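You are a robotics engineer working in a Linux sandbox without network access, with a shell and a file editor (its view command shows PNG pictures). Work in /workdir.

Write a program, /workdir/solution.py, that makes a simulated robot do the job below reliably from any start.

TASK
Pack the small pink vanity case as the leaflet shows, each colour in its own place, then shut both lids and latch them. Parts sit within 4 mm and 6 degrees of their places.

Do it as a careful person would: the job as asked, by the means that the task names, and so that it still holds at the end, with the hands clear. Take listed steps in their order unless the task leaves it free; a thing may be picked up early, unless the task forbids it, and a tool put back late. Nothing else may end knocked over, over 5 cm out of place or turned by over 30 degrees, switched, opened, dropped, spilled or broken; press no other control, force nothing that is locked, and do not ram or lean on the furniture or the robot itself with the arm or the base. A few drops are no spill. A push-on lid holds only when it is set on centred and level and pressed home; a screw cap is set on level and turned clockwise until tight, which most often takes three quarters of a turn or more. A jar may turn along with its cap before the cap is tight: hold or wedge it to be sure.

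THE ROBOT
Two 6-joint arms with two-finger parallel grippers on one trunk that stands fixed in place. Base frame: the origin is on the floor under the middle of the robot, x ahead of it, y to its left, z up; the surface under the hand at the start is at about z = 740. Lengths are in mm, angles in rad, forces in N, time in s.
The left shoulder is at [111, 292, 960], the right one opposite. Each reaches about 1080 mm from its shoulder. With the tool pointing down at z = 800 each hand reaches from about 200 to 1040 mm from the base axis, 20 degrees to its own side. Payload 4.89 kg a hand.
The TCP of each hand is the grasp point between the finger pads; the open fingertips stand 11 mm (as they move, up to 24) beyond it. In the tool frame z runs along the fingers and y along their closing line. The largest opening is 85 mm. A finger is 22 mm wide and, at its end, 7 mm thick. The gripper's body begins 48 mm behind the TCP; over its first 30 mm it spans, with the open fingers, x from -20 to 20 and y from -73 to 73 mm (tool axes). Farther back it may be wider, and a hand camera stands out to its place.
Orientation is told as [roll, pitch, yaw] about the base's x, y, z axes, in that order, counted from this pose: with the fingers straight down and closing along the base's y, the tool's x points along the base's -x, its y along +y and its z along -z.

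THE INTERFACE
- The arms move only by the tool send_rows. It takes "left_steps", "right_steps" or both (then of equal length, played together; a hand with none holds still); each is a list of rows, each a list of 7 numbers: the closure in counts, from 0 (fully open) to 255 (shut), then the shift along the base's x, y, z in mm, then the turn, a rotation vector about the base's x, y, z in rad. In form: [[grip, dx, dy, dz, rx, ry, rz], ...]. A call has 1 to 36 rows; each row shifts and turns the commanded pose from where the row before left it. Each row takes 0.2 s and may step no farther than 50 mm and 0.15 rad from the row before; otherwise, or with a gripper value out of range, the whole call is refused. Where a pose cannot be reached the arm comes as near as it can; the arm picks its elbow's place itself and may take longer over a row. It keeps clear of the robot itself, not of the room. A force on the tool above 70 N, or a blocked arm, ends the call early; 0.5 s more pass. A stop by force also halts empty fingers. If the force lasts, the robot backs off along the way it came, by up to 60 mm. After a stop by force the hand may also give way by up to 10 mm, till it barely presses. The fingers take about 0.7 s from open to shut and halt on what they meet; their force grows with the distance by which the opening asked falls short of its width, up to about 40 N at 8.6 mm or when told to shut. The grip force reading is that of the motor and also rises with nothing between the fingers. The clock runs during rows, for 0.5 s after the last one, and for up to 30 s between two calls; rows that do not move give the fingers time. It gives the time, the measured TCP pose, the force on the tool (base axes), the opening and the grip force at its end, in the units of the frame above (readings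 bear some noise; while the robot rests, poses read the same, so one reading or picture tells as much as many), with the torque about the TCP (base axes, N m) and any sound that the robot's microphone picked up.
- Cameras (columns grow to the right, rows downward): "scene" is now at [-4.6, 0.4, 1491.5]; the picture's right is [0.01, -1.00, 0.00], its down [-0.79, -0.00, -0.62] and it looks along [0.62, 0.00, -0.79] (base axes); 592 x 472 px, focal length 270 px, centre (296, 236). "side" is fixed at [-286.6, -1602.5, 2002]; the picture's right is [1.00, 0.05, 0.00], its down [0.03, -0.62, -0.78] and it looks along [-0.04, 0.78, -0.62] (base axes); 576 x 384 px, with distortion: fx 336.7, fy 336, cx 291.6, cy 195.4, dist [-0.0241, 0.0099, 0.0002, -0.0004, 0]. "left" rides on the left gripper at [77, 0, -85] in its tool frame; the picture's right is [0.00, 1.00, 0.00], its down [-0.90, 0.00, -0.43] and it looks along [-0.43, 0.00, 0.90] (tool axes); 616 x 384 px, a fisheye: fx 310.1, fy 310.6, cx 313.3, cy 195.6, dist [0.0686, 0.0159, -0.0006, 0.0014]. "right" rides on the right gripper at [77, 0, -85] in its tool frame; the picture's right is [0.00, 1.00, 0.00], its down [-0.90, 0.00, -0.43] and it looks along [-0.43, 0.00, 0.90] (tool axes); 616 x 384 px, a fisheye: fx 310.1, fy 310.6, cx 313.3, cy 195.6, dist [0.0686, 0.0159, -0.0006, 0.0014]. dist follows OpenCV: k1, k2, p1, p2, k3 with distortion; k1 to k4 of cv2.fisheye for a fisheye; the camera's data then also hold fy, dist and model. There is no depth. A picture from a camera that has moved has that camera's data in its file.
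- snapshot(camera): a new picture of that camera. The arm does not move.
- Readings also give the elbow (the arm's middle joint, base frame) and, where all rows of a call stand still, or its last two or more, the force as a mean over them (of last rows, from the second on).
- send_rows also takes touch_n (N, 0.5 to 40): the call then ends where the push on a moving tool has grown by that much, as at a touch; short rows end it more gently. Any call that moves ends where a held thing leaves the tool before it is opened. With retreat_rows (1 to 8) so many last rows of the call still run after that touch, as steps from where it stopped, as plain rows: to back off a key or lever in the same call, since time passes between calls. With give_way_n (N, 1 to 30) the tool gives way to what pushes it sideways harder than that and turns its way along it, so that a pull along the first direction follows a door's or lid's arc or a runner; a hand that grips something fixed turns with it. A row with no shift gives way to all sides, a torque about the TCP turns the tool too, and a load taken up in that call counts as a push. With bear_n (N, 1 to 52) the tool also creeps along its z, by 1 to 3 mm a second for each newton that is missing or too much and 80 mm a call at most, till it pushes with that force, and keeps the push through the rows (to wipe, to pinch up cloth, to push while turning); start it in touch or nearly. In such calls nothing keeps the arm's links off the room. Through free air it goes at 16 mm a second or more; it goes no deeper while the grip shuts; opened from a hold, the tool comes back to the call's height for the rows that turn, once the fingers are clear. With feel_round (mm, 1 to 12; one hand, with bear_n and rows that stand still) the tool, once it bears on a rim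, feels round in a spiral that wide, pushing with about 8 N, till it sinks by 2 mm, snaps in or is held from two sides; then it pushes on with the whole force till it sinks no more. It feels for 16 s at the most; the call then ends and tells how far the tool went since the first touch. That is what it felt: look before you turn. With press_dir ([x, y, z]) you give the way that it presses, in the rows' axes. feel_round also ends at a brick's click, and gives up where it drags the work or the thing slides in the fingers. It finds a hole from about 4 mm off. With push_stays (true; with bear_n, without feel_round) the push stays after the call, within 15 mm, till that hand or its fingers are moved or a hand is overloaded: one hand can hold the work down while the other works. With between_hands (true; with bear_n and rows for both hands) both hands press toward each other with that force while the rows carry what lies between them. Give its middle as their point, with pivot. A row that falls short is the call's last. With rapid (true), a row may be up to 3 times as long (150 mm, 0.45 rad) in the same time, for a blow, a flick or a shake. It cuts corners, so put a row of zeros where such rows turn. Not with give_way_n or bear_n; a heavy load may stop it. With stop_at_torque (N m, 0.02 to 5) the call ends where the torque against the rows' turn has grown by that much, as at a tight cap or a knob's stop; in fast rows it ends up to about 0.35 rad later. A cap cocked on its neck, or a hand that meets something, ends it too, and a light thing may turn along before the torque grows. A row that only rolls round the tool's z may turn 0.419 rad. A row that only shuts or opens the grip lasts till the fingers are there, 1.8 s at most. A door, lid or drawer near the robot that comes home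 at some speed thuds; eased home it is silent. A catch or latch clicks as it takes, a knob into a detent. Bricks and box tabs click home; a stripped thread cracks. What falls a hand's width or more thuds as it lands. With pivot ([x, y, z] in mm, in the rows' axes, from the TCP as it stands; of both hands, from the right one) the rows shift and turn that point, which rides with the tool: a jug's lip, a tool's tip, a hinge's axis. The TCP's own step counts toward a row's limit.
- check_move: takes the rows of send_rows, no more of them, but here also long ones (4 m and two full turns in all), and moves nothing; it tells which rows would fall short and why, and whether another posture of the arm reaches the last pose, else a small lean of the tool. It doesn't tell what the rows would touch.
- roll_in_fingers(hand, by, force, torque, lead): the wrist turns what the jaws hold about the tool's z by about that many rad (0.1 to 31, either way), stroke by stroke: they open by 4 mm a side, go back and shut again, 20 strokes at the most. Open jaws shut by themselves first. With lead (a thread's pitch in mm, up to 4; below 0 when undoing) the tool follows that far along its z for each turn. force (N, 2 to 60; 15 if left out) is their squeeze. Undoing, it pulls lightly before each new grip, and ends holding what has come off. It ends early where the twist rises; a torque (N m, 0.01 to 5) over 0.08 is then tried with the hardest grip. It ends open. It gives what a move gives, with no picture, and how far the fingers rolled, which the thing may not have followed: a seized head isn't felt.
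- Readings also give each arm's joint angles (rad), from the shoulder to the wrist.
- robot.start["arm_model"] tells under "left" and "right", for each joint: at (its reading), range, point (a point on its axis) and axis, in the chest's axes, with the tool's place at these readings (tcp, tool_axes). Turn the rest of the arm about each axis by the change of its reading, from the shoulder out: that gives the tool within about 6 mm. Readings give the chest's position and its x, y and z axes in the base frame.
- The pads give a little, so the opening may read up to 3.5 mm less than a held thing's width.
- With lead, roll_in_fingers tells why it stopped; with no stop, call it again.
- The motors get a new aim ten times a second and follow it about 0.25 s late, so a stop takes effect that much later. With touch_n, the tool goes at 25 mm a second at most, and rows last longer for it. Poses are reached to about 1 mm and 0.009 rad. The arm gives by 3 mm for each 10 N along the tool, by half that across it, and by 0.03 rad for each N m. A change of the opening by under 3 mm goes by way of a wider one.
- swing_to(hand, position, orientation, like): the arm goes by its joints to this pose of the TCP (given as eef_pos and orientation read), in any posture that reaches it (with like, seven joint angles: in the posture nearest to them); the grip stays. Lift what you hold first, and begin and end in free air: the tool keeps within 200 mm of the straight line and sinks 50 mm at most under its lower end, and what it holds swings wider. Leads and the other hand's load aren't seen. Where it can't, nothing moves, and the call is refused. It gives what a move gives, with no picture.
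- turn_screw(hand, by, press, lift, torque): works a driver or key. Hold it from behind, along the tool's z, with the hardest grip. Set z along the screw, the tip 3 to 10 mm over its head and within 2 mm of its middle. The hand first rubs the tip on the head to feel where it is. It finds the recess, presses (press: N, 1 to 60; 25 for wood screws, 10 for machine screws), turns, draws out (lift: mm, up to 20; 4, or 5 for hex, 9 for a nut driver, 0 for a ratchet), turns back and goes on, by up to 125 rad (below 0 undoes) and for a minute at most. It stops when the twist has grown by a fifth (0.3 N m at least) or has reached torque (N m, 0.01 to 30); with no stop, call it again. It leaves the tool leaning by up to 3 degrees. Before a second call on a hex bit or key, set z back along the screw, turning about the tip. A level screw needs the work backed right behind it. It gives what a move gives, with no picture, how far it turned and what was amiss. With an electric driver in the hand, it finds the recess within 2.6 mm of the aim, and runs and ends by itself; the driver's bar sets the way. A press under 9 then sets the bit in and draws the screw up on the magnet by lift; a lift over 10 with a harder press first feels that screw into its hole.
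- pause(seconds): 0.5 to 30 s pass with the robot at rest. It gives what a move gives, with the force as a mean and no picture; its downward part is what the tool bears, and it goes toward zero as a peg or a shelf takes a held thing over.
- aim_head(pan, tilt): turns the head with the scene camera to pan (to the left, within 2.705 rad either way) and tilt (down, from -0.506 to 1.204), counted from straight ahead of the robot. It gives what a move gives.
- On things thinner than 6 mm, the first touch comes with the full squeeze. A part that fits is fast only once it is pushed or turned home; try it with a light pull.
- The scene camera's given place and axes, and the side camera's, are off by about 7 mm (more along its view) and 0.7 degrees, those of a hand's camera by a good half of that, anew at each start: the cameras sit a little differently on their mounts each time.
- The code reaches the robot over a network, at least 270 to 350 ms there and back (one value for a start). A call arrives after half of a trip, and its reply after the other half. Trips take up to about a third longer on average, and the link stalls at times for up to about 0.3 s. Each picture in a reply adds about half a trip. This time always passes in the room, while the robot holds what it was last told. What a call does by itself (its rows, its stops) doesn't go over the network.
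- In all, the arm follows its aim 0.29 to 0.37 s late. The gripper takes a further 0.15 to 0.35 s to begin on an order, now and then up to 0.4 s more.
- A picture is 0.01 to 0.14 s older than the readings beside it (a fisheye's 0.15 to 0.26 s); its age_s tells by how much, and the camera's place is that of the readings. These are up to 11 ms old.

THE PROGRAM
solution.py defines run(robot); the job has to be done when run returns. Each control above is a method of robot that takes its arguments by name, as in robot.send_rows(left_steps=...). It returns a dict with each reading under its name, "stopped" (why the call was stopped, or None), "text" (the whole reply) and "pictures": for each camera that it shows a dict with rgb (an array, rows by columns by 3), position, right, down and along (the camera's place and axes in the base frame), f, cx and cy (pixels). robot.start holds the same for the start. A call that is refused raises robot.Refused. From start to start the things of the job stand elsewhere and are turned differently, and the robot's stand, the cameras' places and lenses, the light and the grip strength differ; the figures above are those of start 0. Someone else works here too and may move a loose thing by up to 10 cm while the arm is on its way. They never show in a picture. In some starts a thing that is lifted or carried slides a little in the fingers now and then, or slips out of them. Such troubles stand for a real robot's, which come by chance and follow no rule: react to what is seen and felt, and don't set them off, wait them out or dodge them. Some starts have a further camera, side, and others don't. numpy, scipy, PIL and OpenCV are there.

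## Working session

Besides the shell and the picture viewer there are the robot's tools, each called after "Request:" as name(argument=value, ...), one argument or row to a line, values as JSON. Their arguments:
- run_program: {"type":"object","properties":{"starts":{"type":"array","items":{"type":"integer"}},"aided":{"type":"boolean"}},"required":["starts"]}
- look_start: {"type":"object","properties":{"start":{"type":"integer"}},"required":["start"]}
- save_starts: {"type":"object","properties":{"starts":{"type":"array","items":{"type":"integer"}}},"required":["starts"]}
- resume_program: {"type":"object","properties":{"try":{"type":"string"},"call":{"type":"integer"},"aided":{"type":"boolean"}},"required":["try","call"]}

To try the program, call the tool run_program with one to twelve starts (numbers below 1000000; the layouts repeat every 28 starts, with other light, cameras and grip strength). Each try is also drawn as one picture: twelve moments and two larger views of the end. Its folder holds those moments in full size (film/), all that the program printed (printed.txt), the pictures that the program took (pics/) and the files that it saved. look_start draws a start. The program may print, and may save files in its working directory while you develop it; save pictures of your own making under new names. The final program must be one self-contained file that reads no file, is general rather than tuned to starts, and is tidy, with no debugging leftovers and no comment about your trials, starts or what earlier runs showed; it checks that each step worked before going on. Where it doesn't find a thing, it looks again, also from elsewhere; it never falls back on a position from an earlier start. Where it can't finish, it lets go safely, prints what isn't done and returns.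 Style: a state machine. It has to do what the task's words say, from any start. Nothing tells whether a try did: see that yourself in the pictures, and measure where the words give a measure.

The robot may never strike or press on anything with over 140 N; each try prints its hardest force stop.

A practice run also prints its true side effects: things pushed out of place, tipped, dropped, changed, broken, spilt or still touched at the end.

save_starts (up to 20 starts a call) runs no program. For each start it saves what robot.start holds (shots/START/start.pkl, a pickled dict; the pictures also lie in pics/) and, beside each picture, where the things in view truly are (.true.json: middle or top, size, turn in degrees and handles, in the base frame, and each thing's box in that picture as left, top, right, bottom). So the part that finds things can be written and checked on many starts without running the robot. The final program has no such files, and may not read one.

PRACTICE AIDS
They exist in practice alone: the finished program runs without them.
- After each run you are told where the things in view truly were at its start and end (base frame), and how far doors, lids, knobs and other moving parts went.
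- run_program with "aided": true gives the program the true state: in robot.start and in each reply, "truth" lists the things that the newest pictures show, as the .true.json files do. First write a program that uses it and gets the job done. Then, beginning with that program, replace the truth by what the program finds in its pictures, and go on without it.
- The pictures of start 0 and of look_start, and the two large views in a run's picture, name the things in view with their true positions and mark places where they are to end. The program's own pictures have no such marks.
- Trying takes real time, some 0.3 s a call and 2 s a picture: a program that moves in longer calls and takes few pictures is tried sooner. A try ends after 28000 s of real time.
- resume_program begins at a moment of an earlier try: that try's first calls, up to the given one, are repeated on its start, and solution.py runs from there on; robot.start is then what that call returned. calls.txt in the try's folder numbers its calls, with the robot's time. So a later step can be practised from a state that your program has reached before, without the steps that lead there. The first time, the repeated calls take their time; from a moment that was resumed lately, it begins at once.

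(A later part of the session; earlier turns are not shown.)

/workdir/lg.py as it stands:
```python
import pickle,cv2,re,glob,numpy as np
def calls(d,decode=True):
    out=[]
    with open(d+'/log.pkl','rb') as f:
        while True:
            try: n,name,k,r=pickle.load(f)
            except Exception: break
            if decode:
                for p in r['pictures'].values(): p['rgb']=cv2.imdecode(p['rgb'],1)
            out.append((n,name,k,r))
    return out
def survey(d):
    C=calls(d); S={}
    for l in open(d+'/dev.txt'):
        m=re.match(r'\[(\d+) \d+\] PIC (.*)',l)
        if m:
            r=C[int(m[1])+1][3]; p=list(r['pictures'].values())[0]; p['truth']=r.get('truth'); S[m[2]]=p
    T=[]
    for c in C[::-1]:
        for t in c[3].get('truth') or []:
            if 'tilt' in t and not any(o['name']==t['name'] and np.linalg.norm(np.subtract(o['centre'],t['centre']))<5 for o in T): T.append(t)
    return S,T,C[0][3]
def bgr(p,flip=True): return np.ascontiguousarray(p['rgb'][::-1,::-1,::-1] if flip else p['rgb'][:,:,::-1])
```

```bash
cd /workdir; sed -n 1,290p src/f_job.py
```

```text
# Camera poses (x, y, z, slant, yaw) for the left hand. The right hand takes their mirror images.
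CASE_VIEWS = [(70, 100, 1050, 0.44, -1.9), (-70, 100, 1050, 0.44, -1.2), (-50, 0, 1080, 0.25, 0)]
FOAM_VIEWS = CASE_VIEWS[:2] + [(-15, 0, 975, 0.15, 0), (-45, -80, 1070, 0.05, 0), (-45, 190, 1070, 0.05, 0),
                               (0, -30, 1080, 0.2, QUARTER)]
TABLE_VIEWS = {
    "left": [(150, 150, 1100, 0.35, 1.2), (-20, 200, 1110, 0.35, QUARTER), (-220, 60, 1090, 0.3, 0.6),
             (-220, 340, 1090, 0.4, 0), (50, 330, 1110, 0.35, 0), (130, 480, 1100, 0.3, -0.7),
             (-60, 500, 1090, 0.4, -QUARTER)],
    "right": [(50, 420, 1090, 0.3, -QUARTER), (30, 460, 1080, 0.4, -0.9), (-170, 350, 1100, 0.4, 0)]}
OTHER_VIEWS = [(40, 230, 1060, 0.4, 2.2), (-150, 200, 1050, 0.45, 0.3), (-40, 420, 1040, 0.5, 0.8),
               (150, 400, 1040, 0.4, -0.2), (100, 520, 1040, 0.5, -2.0)]
WATCH_VIEW = (-150, 400, 1090, 1.05, -1.2)
AREAS = {"left": ((-290, 420), (-130, 680)), "right": ((-290, 300), (-600, -110))}
INSIDE = ((-116, 120), (-88, 92))
TRAVEL_FLOOR = 830.0
ENTRY = {"divider": 70.0, "tube": 20.0, "tray": 20.0, "box": 26.0}
TOUCH = {"divider": 7.0, "tube": 6.0, "tray": 4.0, "box": 5.0}
OFFSETS = {"divider": np.outer((0, 0, 0, 0.8, -0.8, 0, 0, 1.5, -1.5, 0), X),
           "tube": np.r_[np.zeros((2, 3)), 1.3 * circle(6), 2.8 * circle(8)],
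           "tray": np.r_[np.zeros((2, 3)), 1.5 * circle(6)], "box": np.zeros((4, 3))}
ASKEW = -0.3
HAND_OVER = (10, 0, 1030)
LAYER = {"divider": 0, "tube": 0, "tray": 1, "box": 2}
LIDS = {"left lid": 1, "right lid": -1}
LATCHED = 915.0


def lid_pusher(side, angle, height=34.0):
    """The tool's frame with its shut fingertips on the lid's outer face, near the free edge."""
    lid = lid_frame(side, angle)
    tool = tool_at((0, 0, 0), -np.clip(angle - 1.3, 0, 1), -side * QUARTER)
    height += 11 * abs(lid.axes[:, 2] @ tool.axes[:, 0])
    return tool.shifted(lid.out((0, -84 * side, height)) - fingertip(0) * tool.axes[:, 2])


def lid_opener(side, angle):
    """The tool's frame with the side of its shut fingers on the rim of the lid's free edge."""
    edge = lid_frame(side, angle).out((0, -92 * side, 0))
    return tool_at(edge + (0, -11 * side, fingertip(0) - 12), 0, -side * QUARTER)


class Packer:
    """The state machine. Each state is a method that returns the next state, or None at the end."""

    def __init__(self, robot):
        self.robot = robot
        self.left, self.right = Hand(robot, "left"), Hand(robot, "right")
        self.hand = self.left
        self.things = packing_list()
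        self.leaflet, self.lid_angles = None, {1: OPEN, -1: OPEN}
        self.to_close = [*LIDS, *LATCHES]
        self.thing = self.grasp = self.held = self.goal = self.target = self.doubted = None
        self.inspected = False
        self.tries = collections.Counter()

    def run(self):
        state = self.find_case
        while state:
            dev("==", state.__name__, self.thing.name if self.thing else "")
            try:
                state = state()
            except self.robot.Refused as refusal:
                print("The robot refused a move:", refusal)
                state = self.give_up if self.may_try("give up", 1) else None
        undone = [thing.name for thing in self.things if not thing.packed] + self.to_close
        print("Not done: " + ", ".join(undone) if undone else "The case is packed, shut and latched.")

    # ---- what the states share

    def may_try(self, what, most):
        self.tries[what] += 1
        return self.tries[what] <= most

    def due(self):
        """What is left to pack in the leaflet's present step."""
        waiting = [thing for thing in self.things if not thing.packed]
        return [thing for thing in waiting if thing.step == waiting[0].step]

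    def loose(self):
        """What the working hand has still to pack."""
        return [thing for thing in self.things if not thing.packed and self.hand_for(thing) is self.hand]

    def hand_for(self, thing):
        return self.right if thing.kind in ("divider", "tray") else self.left

    def screens(self):
        """The leaflet and the lids."""
        lids = [solid for side, angle in self.lid_angles.items() for solid in lid_solids(side, angle)]
        return lids + (leaflet_solids(self.leaflet) if self.leaflet else [])

    def lid_raised(self):
        return self.lid_angles[self.hand.outward] == RAISED

    def under_lid(self, thing):
        return thing.frame and abs(thing.frame.origin[0]) < 150 and 95 < thing.frame.origin[1] * self.hand.outward < 225

    def solids(self, *without):
        things = [thing for thing in self.things if thing.frame and thing not in without]
        return [*SHELL, PADDING] + self.screens() + [solid for thing in things for solid in thing.solids()]

    def blockers(self, *without):
        return [solid for solid in self.solids(*without) if isinstance(solid, Block)]

    def travel(self, goal):
        carried = [self.thing] if self.held else []
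        return self.hand.travel(goal, Room(self.solids(*carried), TRAVEL_FLOOR))

    def aim_camera(self, view):
        x, y, z, slant, yaw = view
        self.hand.grip(85, wait=False)
        self.travel(camera_at(x, y * self.hand.outward, z, slant, yaw * self.hand.outward))

    def look_from(self, poses, lenient):
        views = []
        for pose in poses:
            self.aim_camera(pose)
            views.append(self.hand.look(lenient))
        return views

    def watcher(self):
        return self.left if self.hand is self.right else self.right

    def work_with(self, hand):
        """Sends the other hand aside, to where its camera watches the case."""
        if hand is not self.hand:
            self.aim_camera(WATCH_VIEW)
            self.hand = hand

    def survey(self, poses):
        """Looks over the working hand's side of the table, and finds again what is not where it was."""
        views, blockers = self.look_from(poses, lenient=False), [BODY] + self.screens()
        loose = [thing for thing in self.loose() if not (thing.frame and BODY.distance(thing.frame.origin) < 5)]
        for thing in loose:
            if thing.frame and thing.match(views, thing.frame, blockers)[0][0] < 0.7 * thing.score:
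                thing.frame = None
        for thing in sorted(loose, key=lambda thing: (thing.telling[1] in ("gold", "white"), thing.kind == "tube")):
            if not thing.frame:
                thing.score, frame = locate(thing, views, AREAS[self.hand.side], blockers, [BODY] + self.solids())
                thing.frame = frame if thing.score > 0.24 else None
                dev("found", thing, self.hand, frame, thing.score)

    def plan_pick(self, thing, *without):
        return plan_pick(self.hand, thing, self.solids(thing, *without), UPRIGHT if self.lid_raised() else IN_CASE)

    def holding(self):
        return self.hand.holds(self.grasp.width)

    def hold(self, held):
        """Notes the thing's frame in the tool's, or with None that the fingers are empty."""
        self.held = held
        self.hand.load = held.out(self.thing.surface) if held else np.zeros((0, 3))

    # ---- getting to know the scene

    def find_case(self):
        for hand in (self.left, self.right):
            hand.move(hand.aim.shifted(40 * Z), tool_at((520, 560 * hand.outward, 1100)))
        for head in (None, (0.0, 0.9), (0.25, 0.8), (-0.3, 0.8), (0.0, 1.1)):
            if head:
                self.robot.aim_head(pan=head[0], tilt=head[1])
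            case = find_case(View(self.robot.snapshot(camera="scene")["pictures"]["scene"]))
            if case:
                for hand in (self.left, self.right):
                    hand.set_case(case)
                return self.calibrate
        print("The case was not found.")
        return None

    def calibrate(self):
        hand, views = self.hand, []
        for x, y, z, slant, yaw in FOAM_VIEWS:
            self.aim_camera((x, y, z, slant, yaw + 0.15 * self.tries[hand]))
            views.append(View(hand.picture()))
        fit = calibrate(views, hand.case)
        self.leaflet = self.leaflet or fit and find_leaflet(views, fit[0])
        if not (fit and self.leaflet):
            return self.calibrate if self.may_try(hand, 2) else self.give_up
        hand.set_case(fit[0])
        hand.mount, hand.gain = fit[1], foam_gain(views, fit[0])
        self.survey(TABLE_VIEWS[hand.side])
        if not all(thing.frame for thing in self.loose()):
            self.survey(OTHER_VIEWS)
        if hand is self.right:
            return self.choose
        self.work_with(self.right)
        return self.calibrate

    # ---- packing

    def choose(self):
        """Picks the easiest thing of the present step."""
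        due = self.due()
        if self.lid_raised() and not self.under_lid(self.thing):
            return self.swing_lid
        if not self.inspected and (not due or due[0].kind == "tray"):
            return self.inspect
        if not due:
            return self.shut_lid
        self.work_with(self.hand_for(due[0]))
        found = [thing for thing in due if thing.frame]
        self.thing = next((thing for thing in due if not (thing.frame or self.tries[thing, "missing"])), (found or due)[0])
        if not self.thing.frame:
            return self.search
        plans = [(self.plan_pick(thing), thing) for thing in found]
        if not any(grasp for grasp, _ in plans):
            return self.make_room
        self.grasp, self.thing = min((plan for plan in plans if plan[0]), key=lambda plan: plan[0].cost)
        return self.approach

    def search(self):
        """Looks for a missing thing on the table, in the case, on the table from elsewhere, and under the lid."""
        thing = self.thing
        if not self.may_try((thing, "search"), 12):
            return self.give_up
        thing.frame = None
        self.work_with(self.hand_for(thing))
        self.survey(TABLE_VIEWS[self.hand.side])
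        if thing.score < 0.4 and not self.lid_raised():
            floor = LEDGE + 2 if thing.kind == "box" else FOAM
            taken = [solid for other in self.things if other.packed and other.kind != "tray" for solid in other.solids()]
            views = self.look_from(CASE_VIEWS, lenient=True)
            score, frame = locate(thing, views, INSIDE, self.blockers(thing), taken, floor)
            dev("found inside", thing, self.hand, frame, score)
            if score > 0.45:
                thing.packed = self.sits_well(thing, views)
                thing.score, thing.frame = score, thing.place if thing.packed else frame
        if not thing.frame:
            self.survey(OTHER_VIEWS)
        if thing.frame or self.lid_raised():
            return self.choose
        if not self.may_try((thing, "missing"), 3):
            return self.give_up
        return self.swing_lid if self.tries[thing, "missing"] == 2 else self.choose

    def make_room(self):
        """Where the fingers can't get at a thing: sets a neighbour aside, shoves the thing, or raises the lid."""
        hand, thing = self.hand, self.thing
        if not self.may_try((thing.step, "room"), 12):
            return self.give_up
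        gaps = {other: Room(other.solids(), 0).clearance(thing.frame.out(thing.surface), 90)
                for other in self.loose() if other.frame and other is not thing}
        near = sorted((other for other in gaps if gaps[other] < 90), key=gaps.get)
        hemmed_in = near and self.plan_pick(thing, *near)
        if not hemmed_in and self.shove():
            return self.search
        if not hemmed_in and self.under_lid(thing) and not self.lid_raised():
            return self.swing_lid
        for other in sorted(near, key=lambda other: not self.plan_pick(thing, other)):
            self.grasp = plan_pick(hand, other, self.solids(other), UPRIGHT)
            if self.grasp:
                self.thing = other
                return self.approach
        if hemmed_in:
            self.shove()
        return self.search

    def swing_lid(self):
        """Stands the working hand's lid up, to get at what is under it, or lays it wide open again."""
        hand, side, opening = self.hand, self.hand.outward, self.lid_raised()
        if opening:
            path = [lid_opener(side, angle) for angle in span(RAISED - 0.25, OPEN - 0.02, 0.1)]
        else:
            path = [lid_pusher(side, OPEN, 46)] + [lid_pusher(side, angle) for angle in span(OPEN - 0.15, RAISED, 0.1)]
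        clear = np.array([0, 0, 55] if opening else [0, 45 * side, 10])
        hand.grip(wait=False)
        if not self.travel(path[0].shifted(clear)):
            hand.move(*path, step=5, touch=10)
        dev("swung", hand.tool.origin - path[-1].origin, hand.reply[hand.side + "_ft_force"])
        swung = hand.tool.is_near(path[-1], 10, 0.2)
        hand.move(hand.aim.shifted(clear), step=15)
        if not swung:
            return self.swing_lid if self.may_try("swing", 2) else self.give_up
        self.lid_angles[side] = OPEN if opening else RAISED
        return self.choose if opening else self.search

    def shove(self):
        """Pushes the thing along the table with shut fingers. Tells whether there was a way to."""
        hand, thing = self.hand, self.thing
        plan = BODY.distance(thing.frame.origin) > 0 and plan_shove(hand, thing, self.solids(thing))
        if plan:
            first, last = plan
            above, back = hover(first)
            hand.grip(wait=False)
            if not self.travel(above) and hand.can_go(back, first, last):
                if not hand.move(back, first, step=5, touch=5):
                    hand.move(last, step=5, touch=15)
                hand.move(*hover(hand.aim.shifted(-5 * unit(last.origin - first.origin)))[::-1], step=15)
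        return bool(plan)

    def approach(self):
```

```bash
cd /workdir; sed -n 291,570p src/f_job.py; cat src/tap.py
```

```text
        """Goes over the thing, makes sure that it is still there, and brings the fingers down round it."""
        hand, thing, tool = self.hand, self.thing, self.grasp.tool
        if not self.may_try(thing, 10):
            return self.give_up
        above, back = hover(tool)
        hand.grip(self.grasp.opening, wait=False)
        if self.travel(above) or not hand.can_go(back, tool, tool.shifted(self.grasp.away), tool):
            return self.choose
        view = hand.look()
        score, frame = settle(thing, [view], [thing.frame], self.blockers(thing), 0)
        dev("hover", thing, hand, frame, score, frame.origin - thing.frame.origin)
        dev("others", [(o.name[:6], *np.round(np.r_[o.match([view], o.frame, self.blockers(o))] / [o.score, 1], 2).tolist()) for o in self.loose() if o.frame and o is not thing])
        found_there_again = self.doubted and self.doubted.is_near(thing.frame, 3, math.pi)
        if not (found_there_again or score > 0.24 and thing.same_place(thing.frame, frame)):
            self.doubted = thing.frame
            return self.search
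        self.doubted = None
        if hand.move(back, tool, step=5, touch=5):
            if not hand.tool.is_near(tool, 5, 0.05):
                hand.move(back, above, step=15)
                return self.search
            hand.move(hand.aim.shifted(1.5 * Z), step=3)
        return self.lift

    def lift(self):
        hand, thing, tool = self.hand, self.thing, self.grasp.tool
        flat = thing.kind == "divider" and self.grasp.width > thing.width
        if flat:
            # It is so thin that the fingertips have to close right on the table, which they feel for.
            hand.grip(self.grasp.width + 6)
            hand.move(tool.shifted(9 * tool.axes[:, 2]), step=0.8, touch=4)
            hand.move(hand.aim.shifted(-1.0 * tool.axes[:, 2]), step=1)
        hand.grip()
        dev("grip", hand.opening, hand.tool.origin - tool.origin)
        if not self.holding():
            hand.grip(self.grasp.opening)
            hand.move(*hover(tool)[::-1], step=15)
            return self.search
        self.hold(between_pads(tool.inverse() @ thing.frame, hand.tool.inverse() @ thing.frame))
        self.tries["seat"] = self.tries["offset"] = self.tries["measure"] = 0
        away = tool.shifted(3 * Z + self.grasp.away)
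        up = hand.lifted(away, TRAVEL_FLOOR + 12)
        if hand.move(tool.shifted(3 * Z), away, up, step=20):
            hand.move(away.shifted(Z * max(0, hand.aim.origin[2] - away.origin[2])), up, step=20)
        if not self.holding():
            return self.recover
        return self.hand_over if flat else self.carry

    def hand_over(self):
        """Passes a divider that is held by its edges to the other hand, which takes it by its faces."""
        giver, taker, thing = self.hand, self.watcher(), self.thing
        stopped = self.travel(Frame(HAND_OVER, turn(-giver.outward * math.pi / 4 * X) @ DOWN))
        if not self.holding():
            return self.recover
        if stopped or not self.may_try("hand over", 4):
            return self.give_up
        held = holds(thing)[0][1]
        pinch = min(tool_frames(thing, giver.tool @ self.held, held), key=lambda tool: tool.axes[0, 0])
        back = pinch.shifted(-70 * pinch.axes[:, 2])
        taker.grip(30, wait=False)
        if not (taker.move(back.shifted(-40 * pinch.axes[:, 2]), back) or taker.move(pinch, step=5, touch=5)):
            taker.grip()
            taker.ease_off()
        dev("taken", taker.opening, taker.force, taker.tool.origin - pinch.origin)
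        if not taker.holds(thing.width):
            taker.grip(30)
            taker.move(back, step=15)
            return self.hand_over
        giver.grip(75)
        giver.move(giver.aim.shifted(-80 * giver.aim.axes[:, 2]), step=15)
        self.hold(None)
        self.work_with(taker)
        self.hold(held)
        self.grasp, thing.frame = self.grasp._replace(width=thing.width), thing.place
        return self.carry

    def carry(self):
        """Brings the thing over its place, or a spare place, or if neither can be reached over where it was."""
        hand, thing = self.hand, self.thing
        room = Room(self.solids(thing), TABLE)
        self.target, self.goal = thing.frame, thing.frame @ self.held.inverse()
        straight_in = thing in self.due() and not self.lid_raised() and self.tries["seat"] < len(OFFSETS[thing.kind])
        for stage in (IN_CASE, UPRIGHT, ON_ITS_SIDE)[not straight_in:]:
            plan = plan_set_down(hand, thing, self.held, room, stage, goals_for(hand, thing, room, stage))
            if plan:
                self.goal = plan[1]
                self.target = thing.place if stage == IN_CASE else self.goal @ self.held
                break
        stopped = self.travel(self.on_show(hand.lifted(self.goal, RIM + 22)))
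        if not self.holding():
            return self.recover
        if stopped or not hand.can_go(self.goal):
            return self.carry if self.may_try((thing, "carry"), 6) else self.give_up
        return self.measure

    def on_show(self, tool):
        """That frame, turned so that the watching camera doesn't see the pads edge-on."""
        middle = (tool @ self.held).origin
        x, y, _ = self.watcher().tool.out(CAMERA.origin) - middle
        off = wrap(math.atan2(y, x) - math.atan2(tool.axes[1, 1], tool.axes[0, 1]), math.pi)
        turned = tool.spun(middle, off - np.clip(off, -0.7, 0.7))
        below_tray = self.target is self.thing.place and not LAYER[self.thing.kind]
        return turned if below_tray and self.hand.reaches(turned) else tool

    def measure(self):
        """Sees with both hands' cameras how the thing sits in the fingers."""
        hand, thing, tool = self.hand, self.thing, self.hand.tool
        views = [hand.look(), self.watcher().look()]
        held = fit_hold(thing, views, tool, self.held, self.blockers(thing) + hand.fingers(),
                        0.015 if self.tries["seat"] and thing.kind == "tube" else 0.05)
        dev("nominal", thing, hand, tool @ self.held)
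        dev("held", thing, hand, tool @ held, held.origin - self.held.origin, rotation_between(self.held, held)[1] * 1000, hand.opening)
        slid = not held.is_near(self.held, 6, 0.03)
        self.hold(held)
        if slid and self.may_try("measure", 5):
            self.tries["offset"] = 0
            return self.carry
        self.goal = min(tool_frames(thing, self.target, held) or [self.goal],
                        key=lambda goal: np.linalg.norm(goal.axes - self.goal.axes))
        return self.enter

    def entry(self):
        """The tool's frame from which the thing is lowered by touch."""
        return self.goal.shifted(Z * (ENTRY[self.thing.kind] if self.target is self.thing.place else 24))

    def enter(self):
        """Goes down to just above the place. A divider goes askew through the rim, which is hardly wider."""
        hand, entry = self.hand, self.entry()
        path = [entry.shifted(Z * (hand.aim.origin - entry.origin)[2]), entry]
        askew = self.thing.kind == "divider" and self.target is self.thing.place
        stopped = hand.move(*(tool.spun(self.target.origin, ASKEW * askew) for tool in path), step=15)
        if not self.holding():
            return self.recover
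        if stopped:
            return self.carry if self.may_try((self.thing, "carry"), 6) else self.give_up
        return self.seat

    def seat(self):
        """Lowers the thing till it touches. Where that is too high up, the next try is a little to one side."""
        hand, thing, in_case = self.hand, self.thing, self.target is self.thing.place
        offsets, foot = OFFSETS[thing.kind], self.held.out(-thing.half[2] * Z)
        offset = offsets[self.tries["offset"] % len(offsets)]
        entry, goal = self.entry().shifted(offset), self.goal.shifted(offset)
        if not hand.aim.is_near(entry, 0.1, 1e-3):
            hand.move(entry, step=4)
        hand.trim(entry, foot)
        hand.ease_off()
        hand.move(hand.aim.shifted(goal.origin - entry.origin - 6 * Z), step=2.5, touch=TOUCH[thing.kind])
        dev("seat", offset, hand.tool.out(foot) - goal.out(foot))
        if not self.holding():
            return self.recover
        if (hand.tool.out(foot) - goal.out(foot))[2] < (7 if in_case else 14):
            return self.release
        hand.move(hand.aim.shifted(Z * max(5, (entry.origin - hand.aim.origin)[2])), step=10)
        self.tries["offset"] += 1
        if not self.may_try("seat", len(offsets) + 6):
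            return self.give_up
        return self.seat if in_case and not LAYER[thing.kind] and self.tries["seat"] % 4 != 2 else self.carry

    def release(self):
        hand, thing = self.hand, self.thing
        thing.frame, thing.packed, self.inspected = self.target, self.target is thing.place, False
        self.hold(None)
        if thing.packed and thing.kind == "box":
            # Only the fingers' thin ends fit between the box and the tray's wall.
            thick = min(solid.corners()[:, 2].min() for solid in hand.fingers()[2:])
            hand.move(hand.aim.shifted(Z * max(0.5, TRAY_RIM + 2.5 - thick)), step=2.5)
        hand.grip(self.grasp.width + thing.slack)
        hand.move(hand.aim.shifted(30 * Z), step=8)
        hand.move(hand.lifted(hand.aim.shifted(30 * Z), RIM + 50))
        return self.check if thing.packed else self.choose

    def check(self):
        """One look at the thing just packed; in doubt, a closer inspection."""
        thing = self.thing
        self.hand.grip(70)
        return self.choose if self.sits_well(thing, [self.hand.look()]) else self.inspect

    def sits_well(self, thing, views):
        """Whether the pictures show the thing in its place."""
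        blockers = self.blockers(thing)
        frame = thing.refine(views, thing.place, blockers, (10, 10, 0.02, 1e-3, 1e-3, 0.2), reaches=(6, 4, 3, 2))
        dev("sits", thing, self.hand, frame, thing.match(views, frame, blockers)[0][0], thing.place.into(frame.origin), len(views))
        if thing.match(views, frame, blockers)[0][0] < 0.3:
            return False
        if thing.kind == "box":
            return frame.is_near(thing.place, min(2.7 + 0.4 * self.tries[thing], 3.9), 0.08)
        return thing.same_place(thing.place, frame)

    def inspect(self):
        """Looks from several sides at all that is packed and not covered. What is amiss is packed anew."""
        self.work_with(self.left)
        views = self.look_from(CASE_VIEWS, lenient=True)
        packed = [thing for thing in self.things if thing.packed]
        for thing in packed:
            if LAYER[thing.kind] == LAYER[packed[-1].kind] and not self.sits_well(thing, views):
                thing.score, frame = settle(thing, views, [thing.place], self.blockers(thing), 14)
                dev("AMISS", thing, self.hand, frame, thing.score)
                thing.frame, thing.packed = frame if thing.score > 0.4 else None, False
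        self.inspected = True
        return self.choose

    def recover(self):
        """After the thing has left the fingers."""
        dev("DROPPED", self.thing.name, self.hand.tool.origin)
        self.hold(None)
        self.hand.move(self.hand.lifted(self.hand.aim, TRAVEL_FLOOR + 12), step=15)
        self.inspected = False
        return self.search

    # ---- closing the case

    def shut_lid(self):
        """Pushes the lid over along its arc, eases it home, and feels that it lies level."""
        name = self.to_close[0]
        side = LIDS[name]
        self.work_with(self.left if side > 0 else self.right)
        hand, start = self.hand, lid_pusher(side, OPEN, 46)
        hand.grip(wait=False)
        if self.travel(start.shifted((0, 45 * side, 10))):
            return self.shut_lid if self.may_try(name, 2) else self.give_up
        if not hand.move(start, *(lid_pusher(side, angle) for angle in span(OPEN - 0.15, 0.3, 0.1)), step=8):
            if not hand.move(*(lid_pusher(side, angle) for angle in (0.2, 0.1, 0.05)), step=1.5, touch=8):
                hand.move(lid_pusher(side, 0, 30), step=0.6, touch=5)
        dev("lid", hand.tool.origin)
        shut = abs(hand.tool.origin[2] - lid_pusher(side, 0).origin[2]) < 2.5
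        hand.move(hand.aim.shifted(Z * max(20, 1000 - hand.aim.origin[2])))
        if not shut:
            return self.shut_lid if self.may_try(name, 2) else self.give_up
        self.to_close.remove(name)
        self.lid_angles[side] = 0
        return self.shut_lid if self.to_close[0] in LIDS else self.latch

    def latch(self):
        """Tips the latch over onto the other lid and presses it till it clicks and lies flat."""
        hand, name = self.hand, self.to_close[0]
        start, over, down, home = (tool_at((LATCHES[name], y, LATCHED + rise), 0, QUARTER)
                                   for y, rise in ((-80, 24), (-10, 24), (14, 7), (14, -7)))
        hand.move(start.shifted(60 * Z), start.shifted(15 * Z))
        hand.move(start, over, down, step=5)
        heard = hand.reply["text"]
        pressed = hand.move(home, step=1, touch=10 + 6 * self.tries[name]) or hand.force[2] > 6
        clicked = "heard: click" in heard + hand.reply["text"]
        flat = abs(hand.tool.origin[2] - LATCHED) < 3.5
        dev("latch", hand.tool.origin, clicked)
        hand.move(hand.aim.shifted(85 * Z))
        if not (flat and (clicked or pressed and self.tries[name])):
            return self.latch if self.may_try(name, 3) else self.give_up
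        self.to_close.remove(name)
        return self.latch if self.to_close else self.clear_away

    # ---- ending

    def give_up(self):
        """Sets down what the hand holds, gently, where it was taken from."""
        hand = self.hand
        if self.held and self.holding():
            goal = self.thing.frame @ self.held.inverse()
            self.travel(hand.lifted(goal, TRAVEL_FLOOR + 12))
            hand.move(goal.shifted(-6 * Z), step=4, touch=6)
            hand.grip(self.grasp.width + self.thing.slack)
        self.hold(None)
        hand.move(hand.lifted(hand.aim, TRAVEL_FLOOR + 12), step=15)
        return self.clear_away

    def clear_away(self):
        self.aim_camera(WATCH_VIEW)


def run(robot):
    Packer(robot).run()


# ---- development logging (not part of the final program) ----
import pickle as _pk, time as _tm, traceback as _tb
_LOG = None
_TN={'green box':'wispy','lemon box':'hoop','lilac box':'brow','white box':'cotton'}
def _err(t,hand,f):
    if f is None: return 'NONE'
    o='at %s'%np.array2string(f.origin,precision=1,suppress_small=True)
    key=_TN.get(t.name) or [w for w in('lip','nail','tint','tray','divider') if w in t.name][0]
    c=[x for x in _LOG.truth or [] if key in x['name']]
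    if not c: return o
    C=np.round(hand.case.origin/50-[.66,.1,0])*50+[33,5,0]
    tr=min(c,key=lambda x:np.linalg.norm(x['centre']-C-f.origin))
    tilt=np.degrees(np.arccos(np.clip(f.axes[2,2],-1,1)))
    dy=0 if t.kind=='tube' else wrap(np.degrees(f.yaw)-tr['yaw']-(90 if t.kind=='box' else 0),180)
    return o+' ERR %s tilt %.1f/%d dyaw %.1f'%(np.array2string(f.origin+C-tr['centre'],precision=1,suppress_small=True),tilt,tr['tilt'],dy)
_F=lambda f: None if f is None else (f.origin,f.axes)
_G=lambda f: None if f is None else Frame(*f)
def _state(p):
    ix=lambda t: None if t is None else p.things.index(t)
    return dict(things=[(_F(t.frame),t.packed,t.score) for t in p.things],hands=[(_F(h.case),h.mount,h.gain,h.closure,_F(h.aim),{k:v for k,v in h.reply.items() if k not in('pictures','truth')}) for h in(p.left,p.right)],
        hand=p.hand.side,foot=_F(p.leaflet),to_close=list(p.to_close),thing=ix(p.thing),held=_F(p.held),goal=_F(p.goal),target='place' if p.thing and p.target is p.thing.place else _F(p.target),inspected=p.inspected,lids=dict(p.lid_angles),
        grasp=p.grasp and (p.grasp.cost,_F(p.grasp.tool),p.grasp.opening,p.grasp.away,p.grasp.width))
def _restore(p,s):
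    for t,(f,k,sc) in zip(p.things,s['things']): t.frame,t.packed,t.score=_G(f),k,sc
    for h,(c,m,g,cl,aim,r) in zip((p.left,p.right),s['hands']): h.case,h.mount,h.gain,h.closure,h.aim,h.reply=_G(c),m,g,cl,_G(aim),r
    p.hand=getattr(p,s['hand']); p.leaflet=_G(s['foot']); p.to_close=list(s['to_close']); p.thing=None if s['thing'] is None else p.things[s['thing']]
    p.goal=_G(s['goal']); p.target=p.thing.place if isinstance(s['target'],str) else _G(s['target']); p.inspected=s['inspected']; p.lid_angles=s.get('lids',p.lid_angles)
    if p.thing: p.hold(_G(s['held']))
    if s['grasp']: g=s['grasp']; p.grasp=Grasp(g[0],_G(g[1]),g[4] if len(g)>4 else p.thing and p.thing.width,g[2],g[3])
def dev(*a):
    if not _LOG or a[0] is None: return
    if a[0]=='==':
        import sys; _pk.dump((_LOG.n,a[1],_state(sys._getframe(1).f_locals['self'])),_LOG.st); _LOG.st.flush()
    if len(a)>3 and isinstance(a[1],Thing): a=(a[0],a[1].name,_err(*a[1:4]))+a[4:]
    _LOG.note(' '.join(np.array2string(x, precision=2 if abs(x).max()<5 else 1, suppress_small=True, max_line_width=200) if isinstance(x, np.ndarray) else ('%.2f' % x if isinstance(x, (float,np.floating)) else str(x)) for x in a))
class _Tap:
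    def __init__(s, robot):
        s.r = robot; s.start = robot.start; s.Refused = robot.Refused; s.f = open('log.pkl', 'wb'); s.txt = open('dev.txt', 'w'); s.st = open('states.pkl','wb'); s.n = 0; s.lastpic = -5; s.t = 0; s.truth = robot.start.get('truth'); s.cpu = _tm.process_time()
        s.put('start', {}, robot.start)
    def note(s, t):
        s.txt.write('[%d %.0f] %s\n' % (s.n, s.t, t)); s.txt.flush()
    def put(s, name, k, r):
        r2 = dict(r); r2['pictures'] = {c: dict(p, rgb=cv2.imencode('.png', p['rgb'])[1]) for c, p in (r.get('pictures') or {}).items()}
        _pk.dump((s.n, name, k, r2), s.f); s.f.flush(); s.t = r.get('t', s.t)
        if r.get('truth') and r['pictures']:
            s.truth = r['truth'] + (s.truth if s.lastpic == s.n - 1 else []); s.lastpic = s.n
    def __getattr__(s, name):
        def call(**k):
            c = _tm.process_time() - s.cpu
            if c > 2: s.note('cpu %.1f' % c)
            r = getattr(s.r, name)(**k); s.n += 1; s.put(name, k, r)
            if r.get('stopped'): s.note('STOP ' + str(r['stopped'])[:110])
            for l in r.get('text', '').split('\n'):
                if l.startswith('heard'): s.note(l)
            s.cpu = _tm.process_time()
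            return r
        return call
_run = run
def run(robot):
    global _LOG
    _LOG = _Tap(robot)
    try: _run(_LOG)
    except Exception:
        dev(_tb.format_exc()); raise
```

Request:
run_program(
  starts=[103],
  aided=true,
)

```text
start 103: the program ran to its end; ended at 937 s after 415 calls; force stops 0; side effects: none; picture: runs/029_start103/film.png
truly, at the start (base frame, mm): case divider middle [596.0, -417.0, 776.0], turned -90.0 degrees; case divider middle [634.0, -417.0, 776.0], turned -90.0 degrees; matte lip colour middle [295.0, 222.0, 776.0], turned 38.0 degrees; matte lip colour middle [579.0, 291.0, 782.0], turned -134.0 degrees; matte lip colour middle [315.0, -78.0, 782.0], turned 160.0 degrees; matte lip colour middle [336.0, 399.0, 751.0], turned 180.0 degrees; nail lacquer middle [417.0, 402.0, 776.0], turned -105.0 degrees; nail lacquer middle [765.0, 342.0, 776.0], turned 130.0 degrees; nail lacquer middle [719.0, 298.0, 754.0], turned -82.0 degrees; skin tint middle [325.0, 47.0, 782.0], turned -51.0 degrees; skin tint middle [465.0, 264.0, 782.0], turned -174.0 degrees; small lift-out tray middle [432.0, -508.0, 766.0], turned 86.0 degrees; wispy lash box middle [549.0, 381.0, 754.0], turned 42.0 degrees; cotton pad box middle [712.0, 203.0, 750.0], turned -170.0 degrees; brow palette middle [593.0, 169.0, 756.0], turned -90.0 degrees; hoop earring box middle [405.0, 180.0, 756.0], turned 90.0 degrees
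truly, at the end (base frame, mm): case divider middle [443.0, -96.0, 781.0], turned 90.0 degrees; case divider middle [523.0, -95.0, 781.0], turned 90.0 degrees; matte lip colour middle [563.0, -32.0, 787.0], turned -67.0 degrees; matte lip colour middle [564.0, -75.0, 787.0], turned -133.0 degrees; matte lip colour middle [564.0, -116.0, 787.0], turned 175.0 degrees; matte lip colour middle [563.0, -158.0, 787.0], turned 18.0 degrees; nail lacquer middle [482.0, -38.0, 787.0], turned -30.0 degrees; skin tint middle [401.0, -55.0, 787.0], turned 129.0 degrees; skin tint middle [402.0, -134.0, 787.0], turned -174.0 degrees; small lift-out tray middle [482.0, -95.0, 849.0], turned -90.0 degrees; wispy lash box middle [540.0, -53.0, 842.0], turned 90.0 degrees; cotton pad box middle [426.0, -138.0, 842.0], turned -90.0 degrees; brow palette middle [425.0, -53.0, 842.0], turned -90.0 degrees; hoop earring box middle [540.0, -138.0, 842.0], turned 90.0 degrees; vanity case plain lid middle [483.0, -37.0, 870.0], turned to -0.0 degrees (shut 0.0, open 135.0); vanity case handle lid middle [483.0, -151.0, 871.0], turned to -0.0 degrees (shut 0.0, open 135.0)
truly, parts that move: vanity case plain lid turns from 0 (shut) to 135 (open) degrees: -0 at the start, -0 to -0 on the way, -0 at the end; vanity case handle lid turns from 0 (shut) to 135 (open) degrees: -0 at the start, -0 to -0 on the way, -0 at the end
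The case is packed, shut and latched.
```

View /workdir/runs/029_start103/film.png

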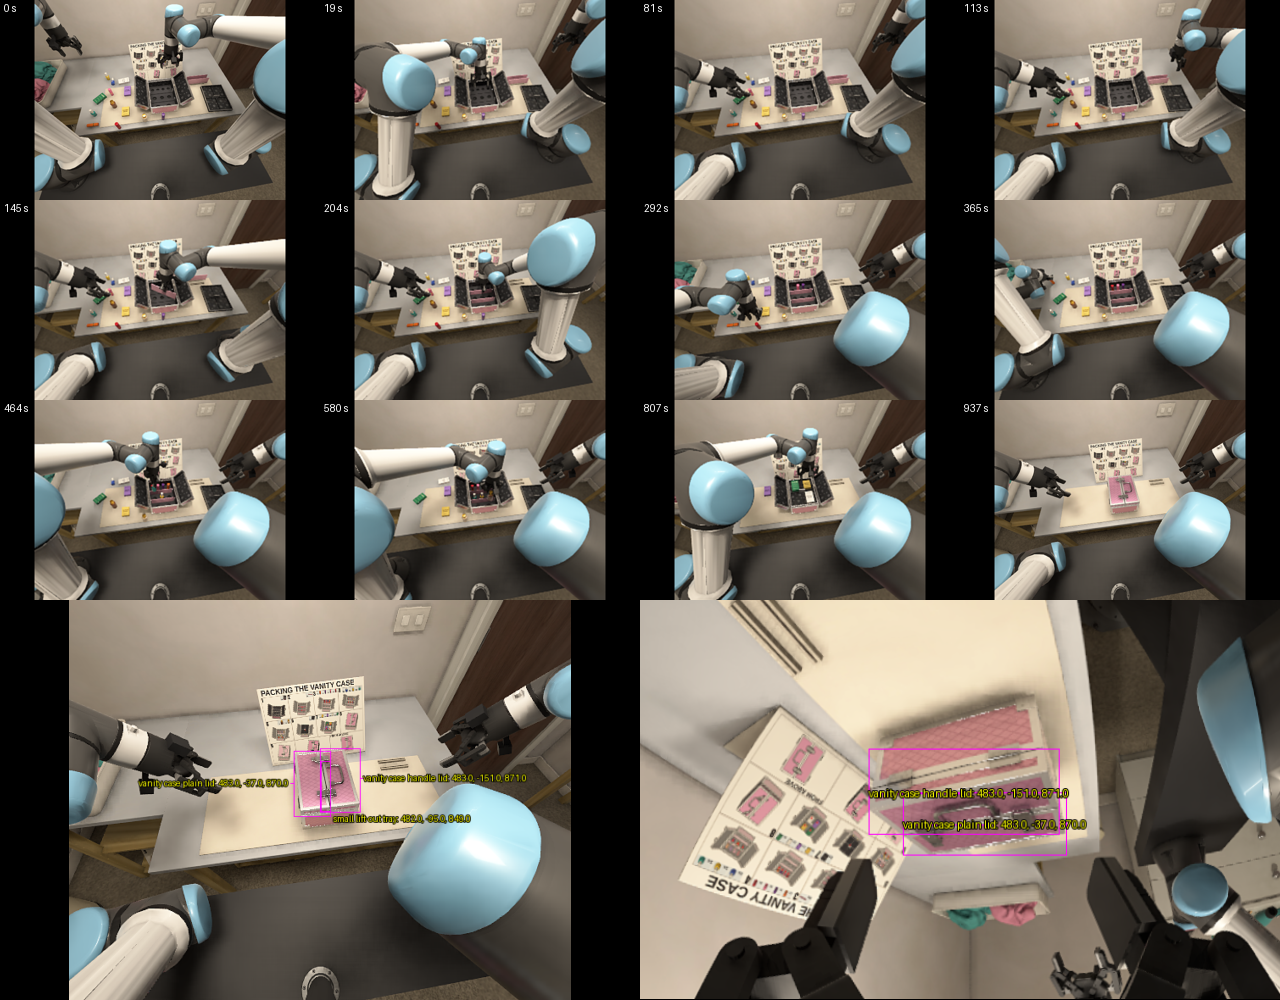

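```bash
cd /workdir; python sm.py 029; cat sm.py; ls runs/029_start103
```

```text
# 029_start103 L19 [414 934] The case is packed, shut and latched.
   29  ends purple lip colour 0.33 0.33
   29  ends orange lip colour 0.66 0.76
   29  cpu 22.4
   48  found front divider at [ 116.4 -322.4 777.4] ERR [ 3.4 -0.4 1.4] tilt 6.9/2 dyaw 1.7 0.44
   405 shut_lid heard: thud
   boxes tr[0.6,0.7] gr[-0.8,0.0]/[-1.0,-1.0] wh[0.4,-0.2]/[1.0,-0.0] le[-0.5,-0.7]/[-1.0,-0.0] li[-0.3,-0.4]/[-0.0,-1.0]
"""compact summary of runs: python sm.py 017 [-v]"""
import sys,glob,re,numpy as np
from lg import calls
def vec(l,key='ERR'):
    m=re.search(key+r' \[([^\]]*)\]',l); return np.array(m[1].split(),float) if m else None
for d in sorted(glob.glob('runs/%s*'%sys.argv[1]),key=lambda d:int(d.split('start')[1])):
    L=open(d+'/dev.txt').read().split('\n'); s=int(d.split('start')[1])
    print('#',d[5:],'L%d'%(s%28),L[-2].split(']')[0]+']',open(d+'/printed.txt').read().strip()[-150:])
    prev=''; first=True; fin={}
    for i,l in enumerate(L):
        if '] ' not in l: 
            if l: print('   ',l[:160])
            continue
        t=l.split('] ',1)[1]; show=False
        if t.startswith('== choose'): first=False
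        if t.startswith('=='): show=t.split()[1] in('search','make_room','recover','give_up') or (t.split()[1]=='carry' and prev in('measure','seat','carry')) or (t.split()[1]=='inspect' and prev=='check'); prev=t.split()[1]
        elif t.startswith('found'):
            e=vec(t); sc=float(t.split()[-1]); show=not first or sc<.3 or (e is not None and (abs(e[:2]).max()>2.5 or abs(e[2])>4))
        elif t.startswith('hover'): show=L[i+2].find('== search')>0 or float(re.search(r'(\d\.\d\d) \[[^\[]*$',t)[1])<.25
        elif t.startswith('held'): e=vec(t); show=(e is not None and (abs(e[:2]).max()>2.2 or abs(e[2])>5)) or '== carry' in L[i+1]
        elif t.startswith('seat'): v=np.array(t.split('[')[-1].strip(']').split(),float); show=abs(v[2])>4.5 or abs(v[:2]).max()>2.5
        elif t.startswith('sits'):
            m=re.search(r'(\d\.\d\d) \[([^\[]*)\] (\d)$',t); off=np.array(m[2].split(),float); e=vec(t); nm=re.match(r'sits (.*?) at',t)[1]
            show=float(m[1])<.22 or np.linalg.norm(off)>4
            if 'box' in nm or nm=='tray': fin[nm[:2]]='%s%s'%(np.round(off[:2],1).tolist(),'' if e is None else '/%s'%np.round(off[:2]-e[:2],0).tolist() if nm!='tray' else '')
        elif t.startswith('STOP'): show='as much as was asked' not in t or prev not in('seat','shut_lid','latch'); t=t[:100]
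        elif t.startswith('heard'): show=not(prev=='latch' and 'click' in t)
        elif t.startswith('latch'): show='False' in t
        elif t.startswith('ends'): a,b=map(float,t.split()[-2:]); show=max(a,b)>.3 and 'lip' in t
        elif t.startswith('cpu'): show=float(t.split()[1])>20
        else: show=t.startswith(('REACH','MISS','BARRED','AMISS','DROPPED','shove','Trace'))
        if show: print('  ',l.split(' ')[0][1:],prev if t.startswith(('STOP','heard','MISS')) else '',re.sub(r' +',' ',t).replace('np.float64','')[:175])
    print('   boxes',' '.join(k+v.replace(' ','') for k,v in fin.items()))
calls.txt
dev.txt
film
film.png
log.pkl
pics
printed.txt
solution.py
states.pkl
```

```bash
cd /workdir; tail -22 runs/029_start103/dev.txt | cut -c1-170; cat rd.py; python rd.py runs/029_start103 right 401-408; grep -c thud runs/026*/dev.txt; grep -B3 -A3 thud runs/026_start92/dev.txt | cut -c1-150
```

```text
[387 844] == inspect lilac box
[393 857] sits green box at [ 56.9  42.6 842.3] ERR [-0.1  0.6  0.3] tilt 0.0/0 dyaw 0.2 0.74 [-0.81  0.02 -0.  ] 3
[393 857] sits lemon box at [ 57.2 -43.3 842.3] ERR [ 0.2 -0.3  0.3] tilt 0.0/0 dyaw 0.3 0.88 [-0.54 -0.74  0.  ] 3
[393 857] sits lilac box at [-58.   42.2 842.3] ERR [-0.   0.2  0.3] tilt 0.0/0 dyaw 0.1 0.85 [-0.33 -0.37 -0.  ] 3
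[393 857] sits white box at [-57.3 -42.8 842.3] ERR [-0.3  0.2  0.3] tilt 0.0/0 dyaw 0.4 0.80 [ 0.39 -0.2   0.  ] 3
[393 857] == choose lilac box
[393 857] == shut_lid lilac box
[398 881] STOP stopped in row 15 (left hand): the force on the tool changed by as much as was asked; the commanded pose now l
[398 881] lid [ -1.   13.9 901.8]
[399 883] == shut_lid lilac box
[405 905] STOP stopped in row 13 (right hand): the force on the tool changed by as much as was asked; the commanded pose now 
[405 905] heard: thud
[405 905] lid [  0.2 -12.6 901.8]
[406 907] == latch lilac box
[409 919] STOP stopped in row 15 (right hand): the force on the tool changed by as much as was asked; the commanded pose now 
[409 919] heard: click
[409 919] latch [ 75.1  13.  912.8] True
[410 921] == latch lilac box
[413 932] STOP stopped in row 13 (right hand): the force on the tool changed by as much as was asked; the commanded pose now 
[413 932] heard: click
[413 932] latch [-75.4  14.2 914.6] True
[414 934] == clear_away lilac box
import sys,numpy as np
from lg import *
C=calls(sys.argv[1],False); side=sys.argv[2]
for rng in sys.argv[3:]:
    a,b=map(int,rng.split('-'))
    for n,name,k,r in C[a:b+1]:
        if name=='send_rows': print(n,'t=%.1f'%r['t'],len(k.get(side+'_steps',[])),'rows',np.round(r[side+'_eef_pos']).astype(int),'op',r[side+'_opening'],'ff',r[side+'_finger_force'],'F',r[side+'_ft_force'],'M',r[side+'_moment'],(r['stopped'] or '')[:60].replace('stopped in ',''),[l for l in r['text'].split('\n') if l.startswith('heard')])
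        else: print(n,name,k.get('camera',''),r.get('t'))
    print()
401 t=888.1 8 rows [ 483 -357  887] op 0.0 ff 19.0 F [-0.9, 0.5, 0.8] M [0.04, -0.02, -0.03]  []
402 t=896.2 36 rows [ 482 -125  930] op 0.0 ff 14.0 F [-0.1, 0.0, 0.3] M [0.03, -0.01, 0.04]  []
403 t=897.5 2 rows [ 483 -123  928] op 0.0 ff 14.0 F [0.6, 0.1, -0.9] M [-0.04, -0.01, 0.0]  []
404 t=901.8 17 rows [ 484 -109  907] op 0.0 ff 14.5 F [-1.2, 0.5, 0.3] M [0.04, 0.04, 0.01]  []
405 t=905.3 15 rows [ 483 -108  902] op 0.0 ff 14.2 F [0.0, -0.8, 0.8] M [0.01, 0.05, -0.01] row 13 (right hand): the force on the tool change ['heard: thud']
406 t=907.2 5 rows [ 484 -108 1000] op 0.0 ff 18.7 F [-0.5, 0.1, 0.0] M [0.01, -0.03, -0.02]  []
407 t=909.3 6 rows [ 557 -176  954] op 0.0 ff 19.5 F [0.6, 1.4, 0.2] M [0.03, 0.04, 0.01]  []
408 t=914.9 23 rows [558 -84 921] op 0.0 ff 13.6 F [-1.0, -5.3, -0.5] M [-0.15, 0.0, -0.01]  []

runs/026_start100/dev.txt:0
runs/026_start101/dev.txt:1
runs/026_start102/dev.txt:0
runs/026_start91/dev.txt:0
runs/026_start92/dev.txt:1
runs/026_start93/dev.txt:0
runs/026_start94/dev.txt:0
runs/026_start95/dev.txt:0
runs/026_start96/dev.txt:0
runs/026_start97/dev.txt:0
runs/026_start98/dev.txt:0
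runs/026_start99/dev.txt:0
[419 921] lid [ -0.1  14.1 901.7]
[420 923] == shut_lid white box
[426 946] STOP stopped in row 12 (right hand): the force on the tool changed by as much as was asked; the commanded pose now 
[426 946] heard: thud
[426 946] lid [  0.2 -14.5 901.9]
[427 948] == latch white box
[429 955] heard: click
```

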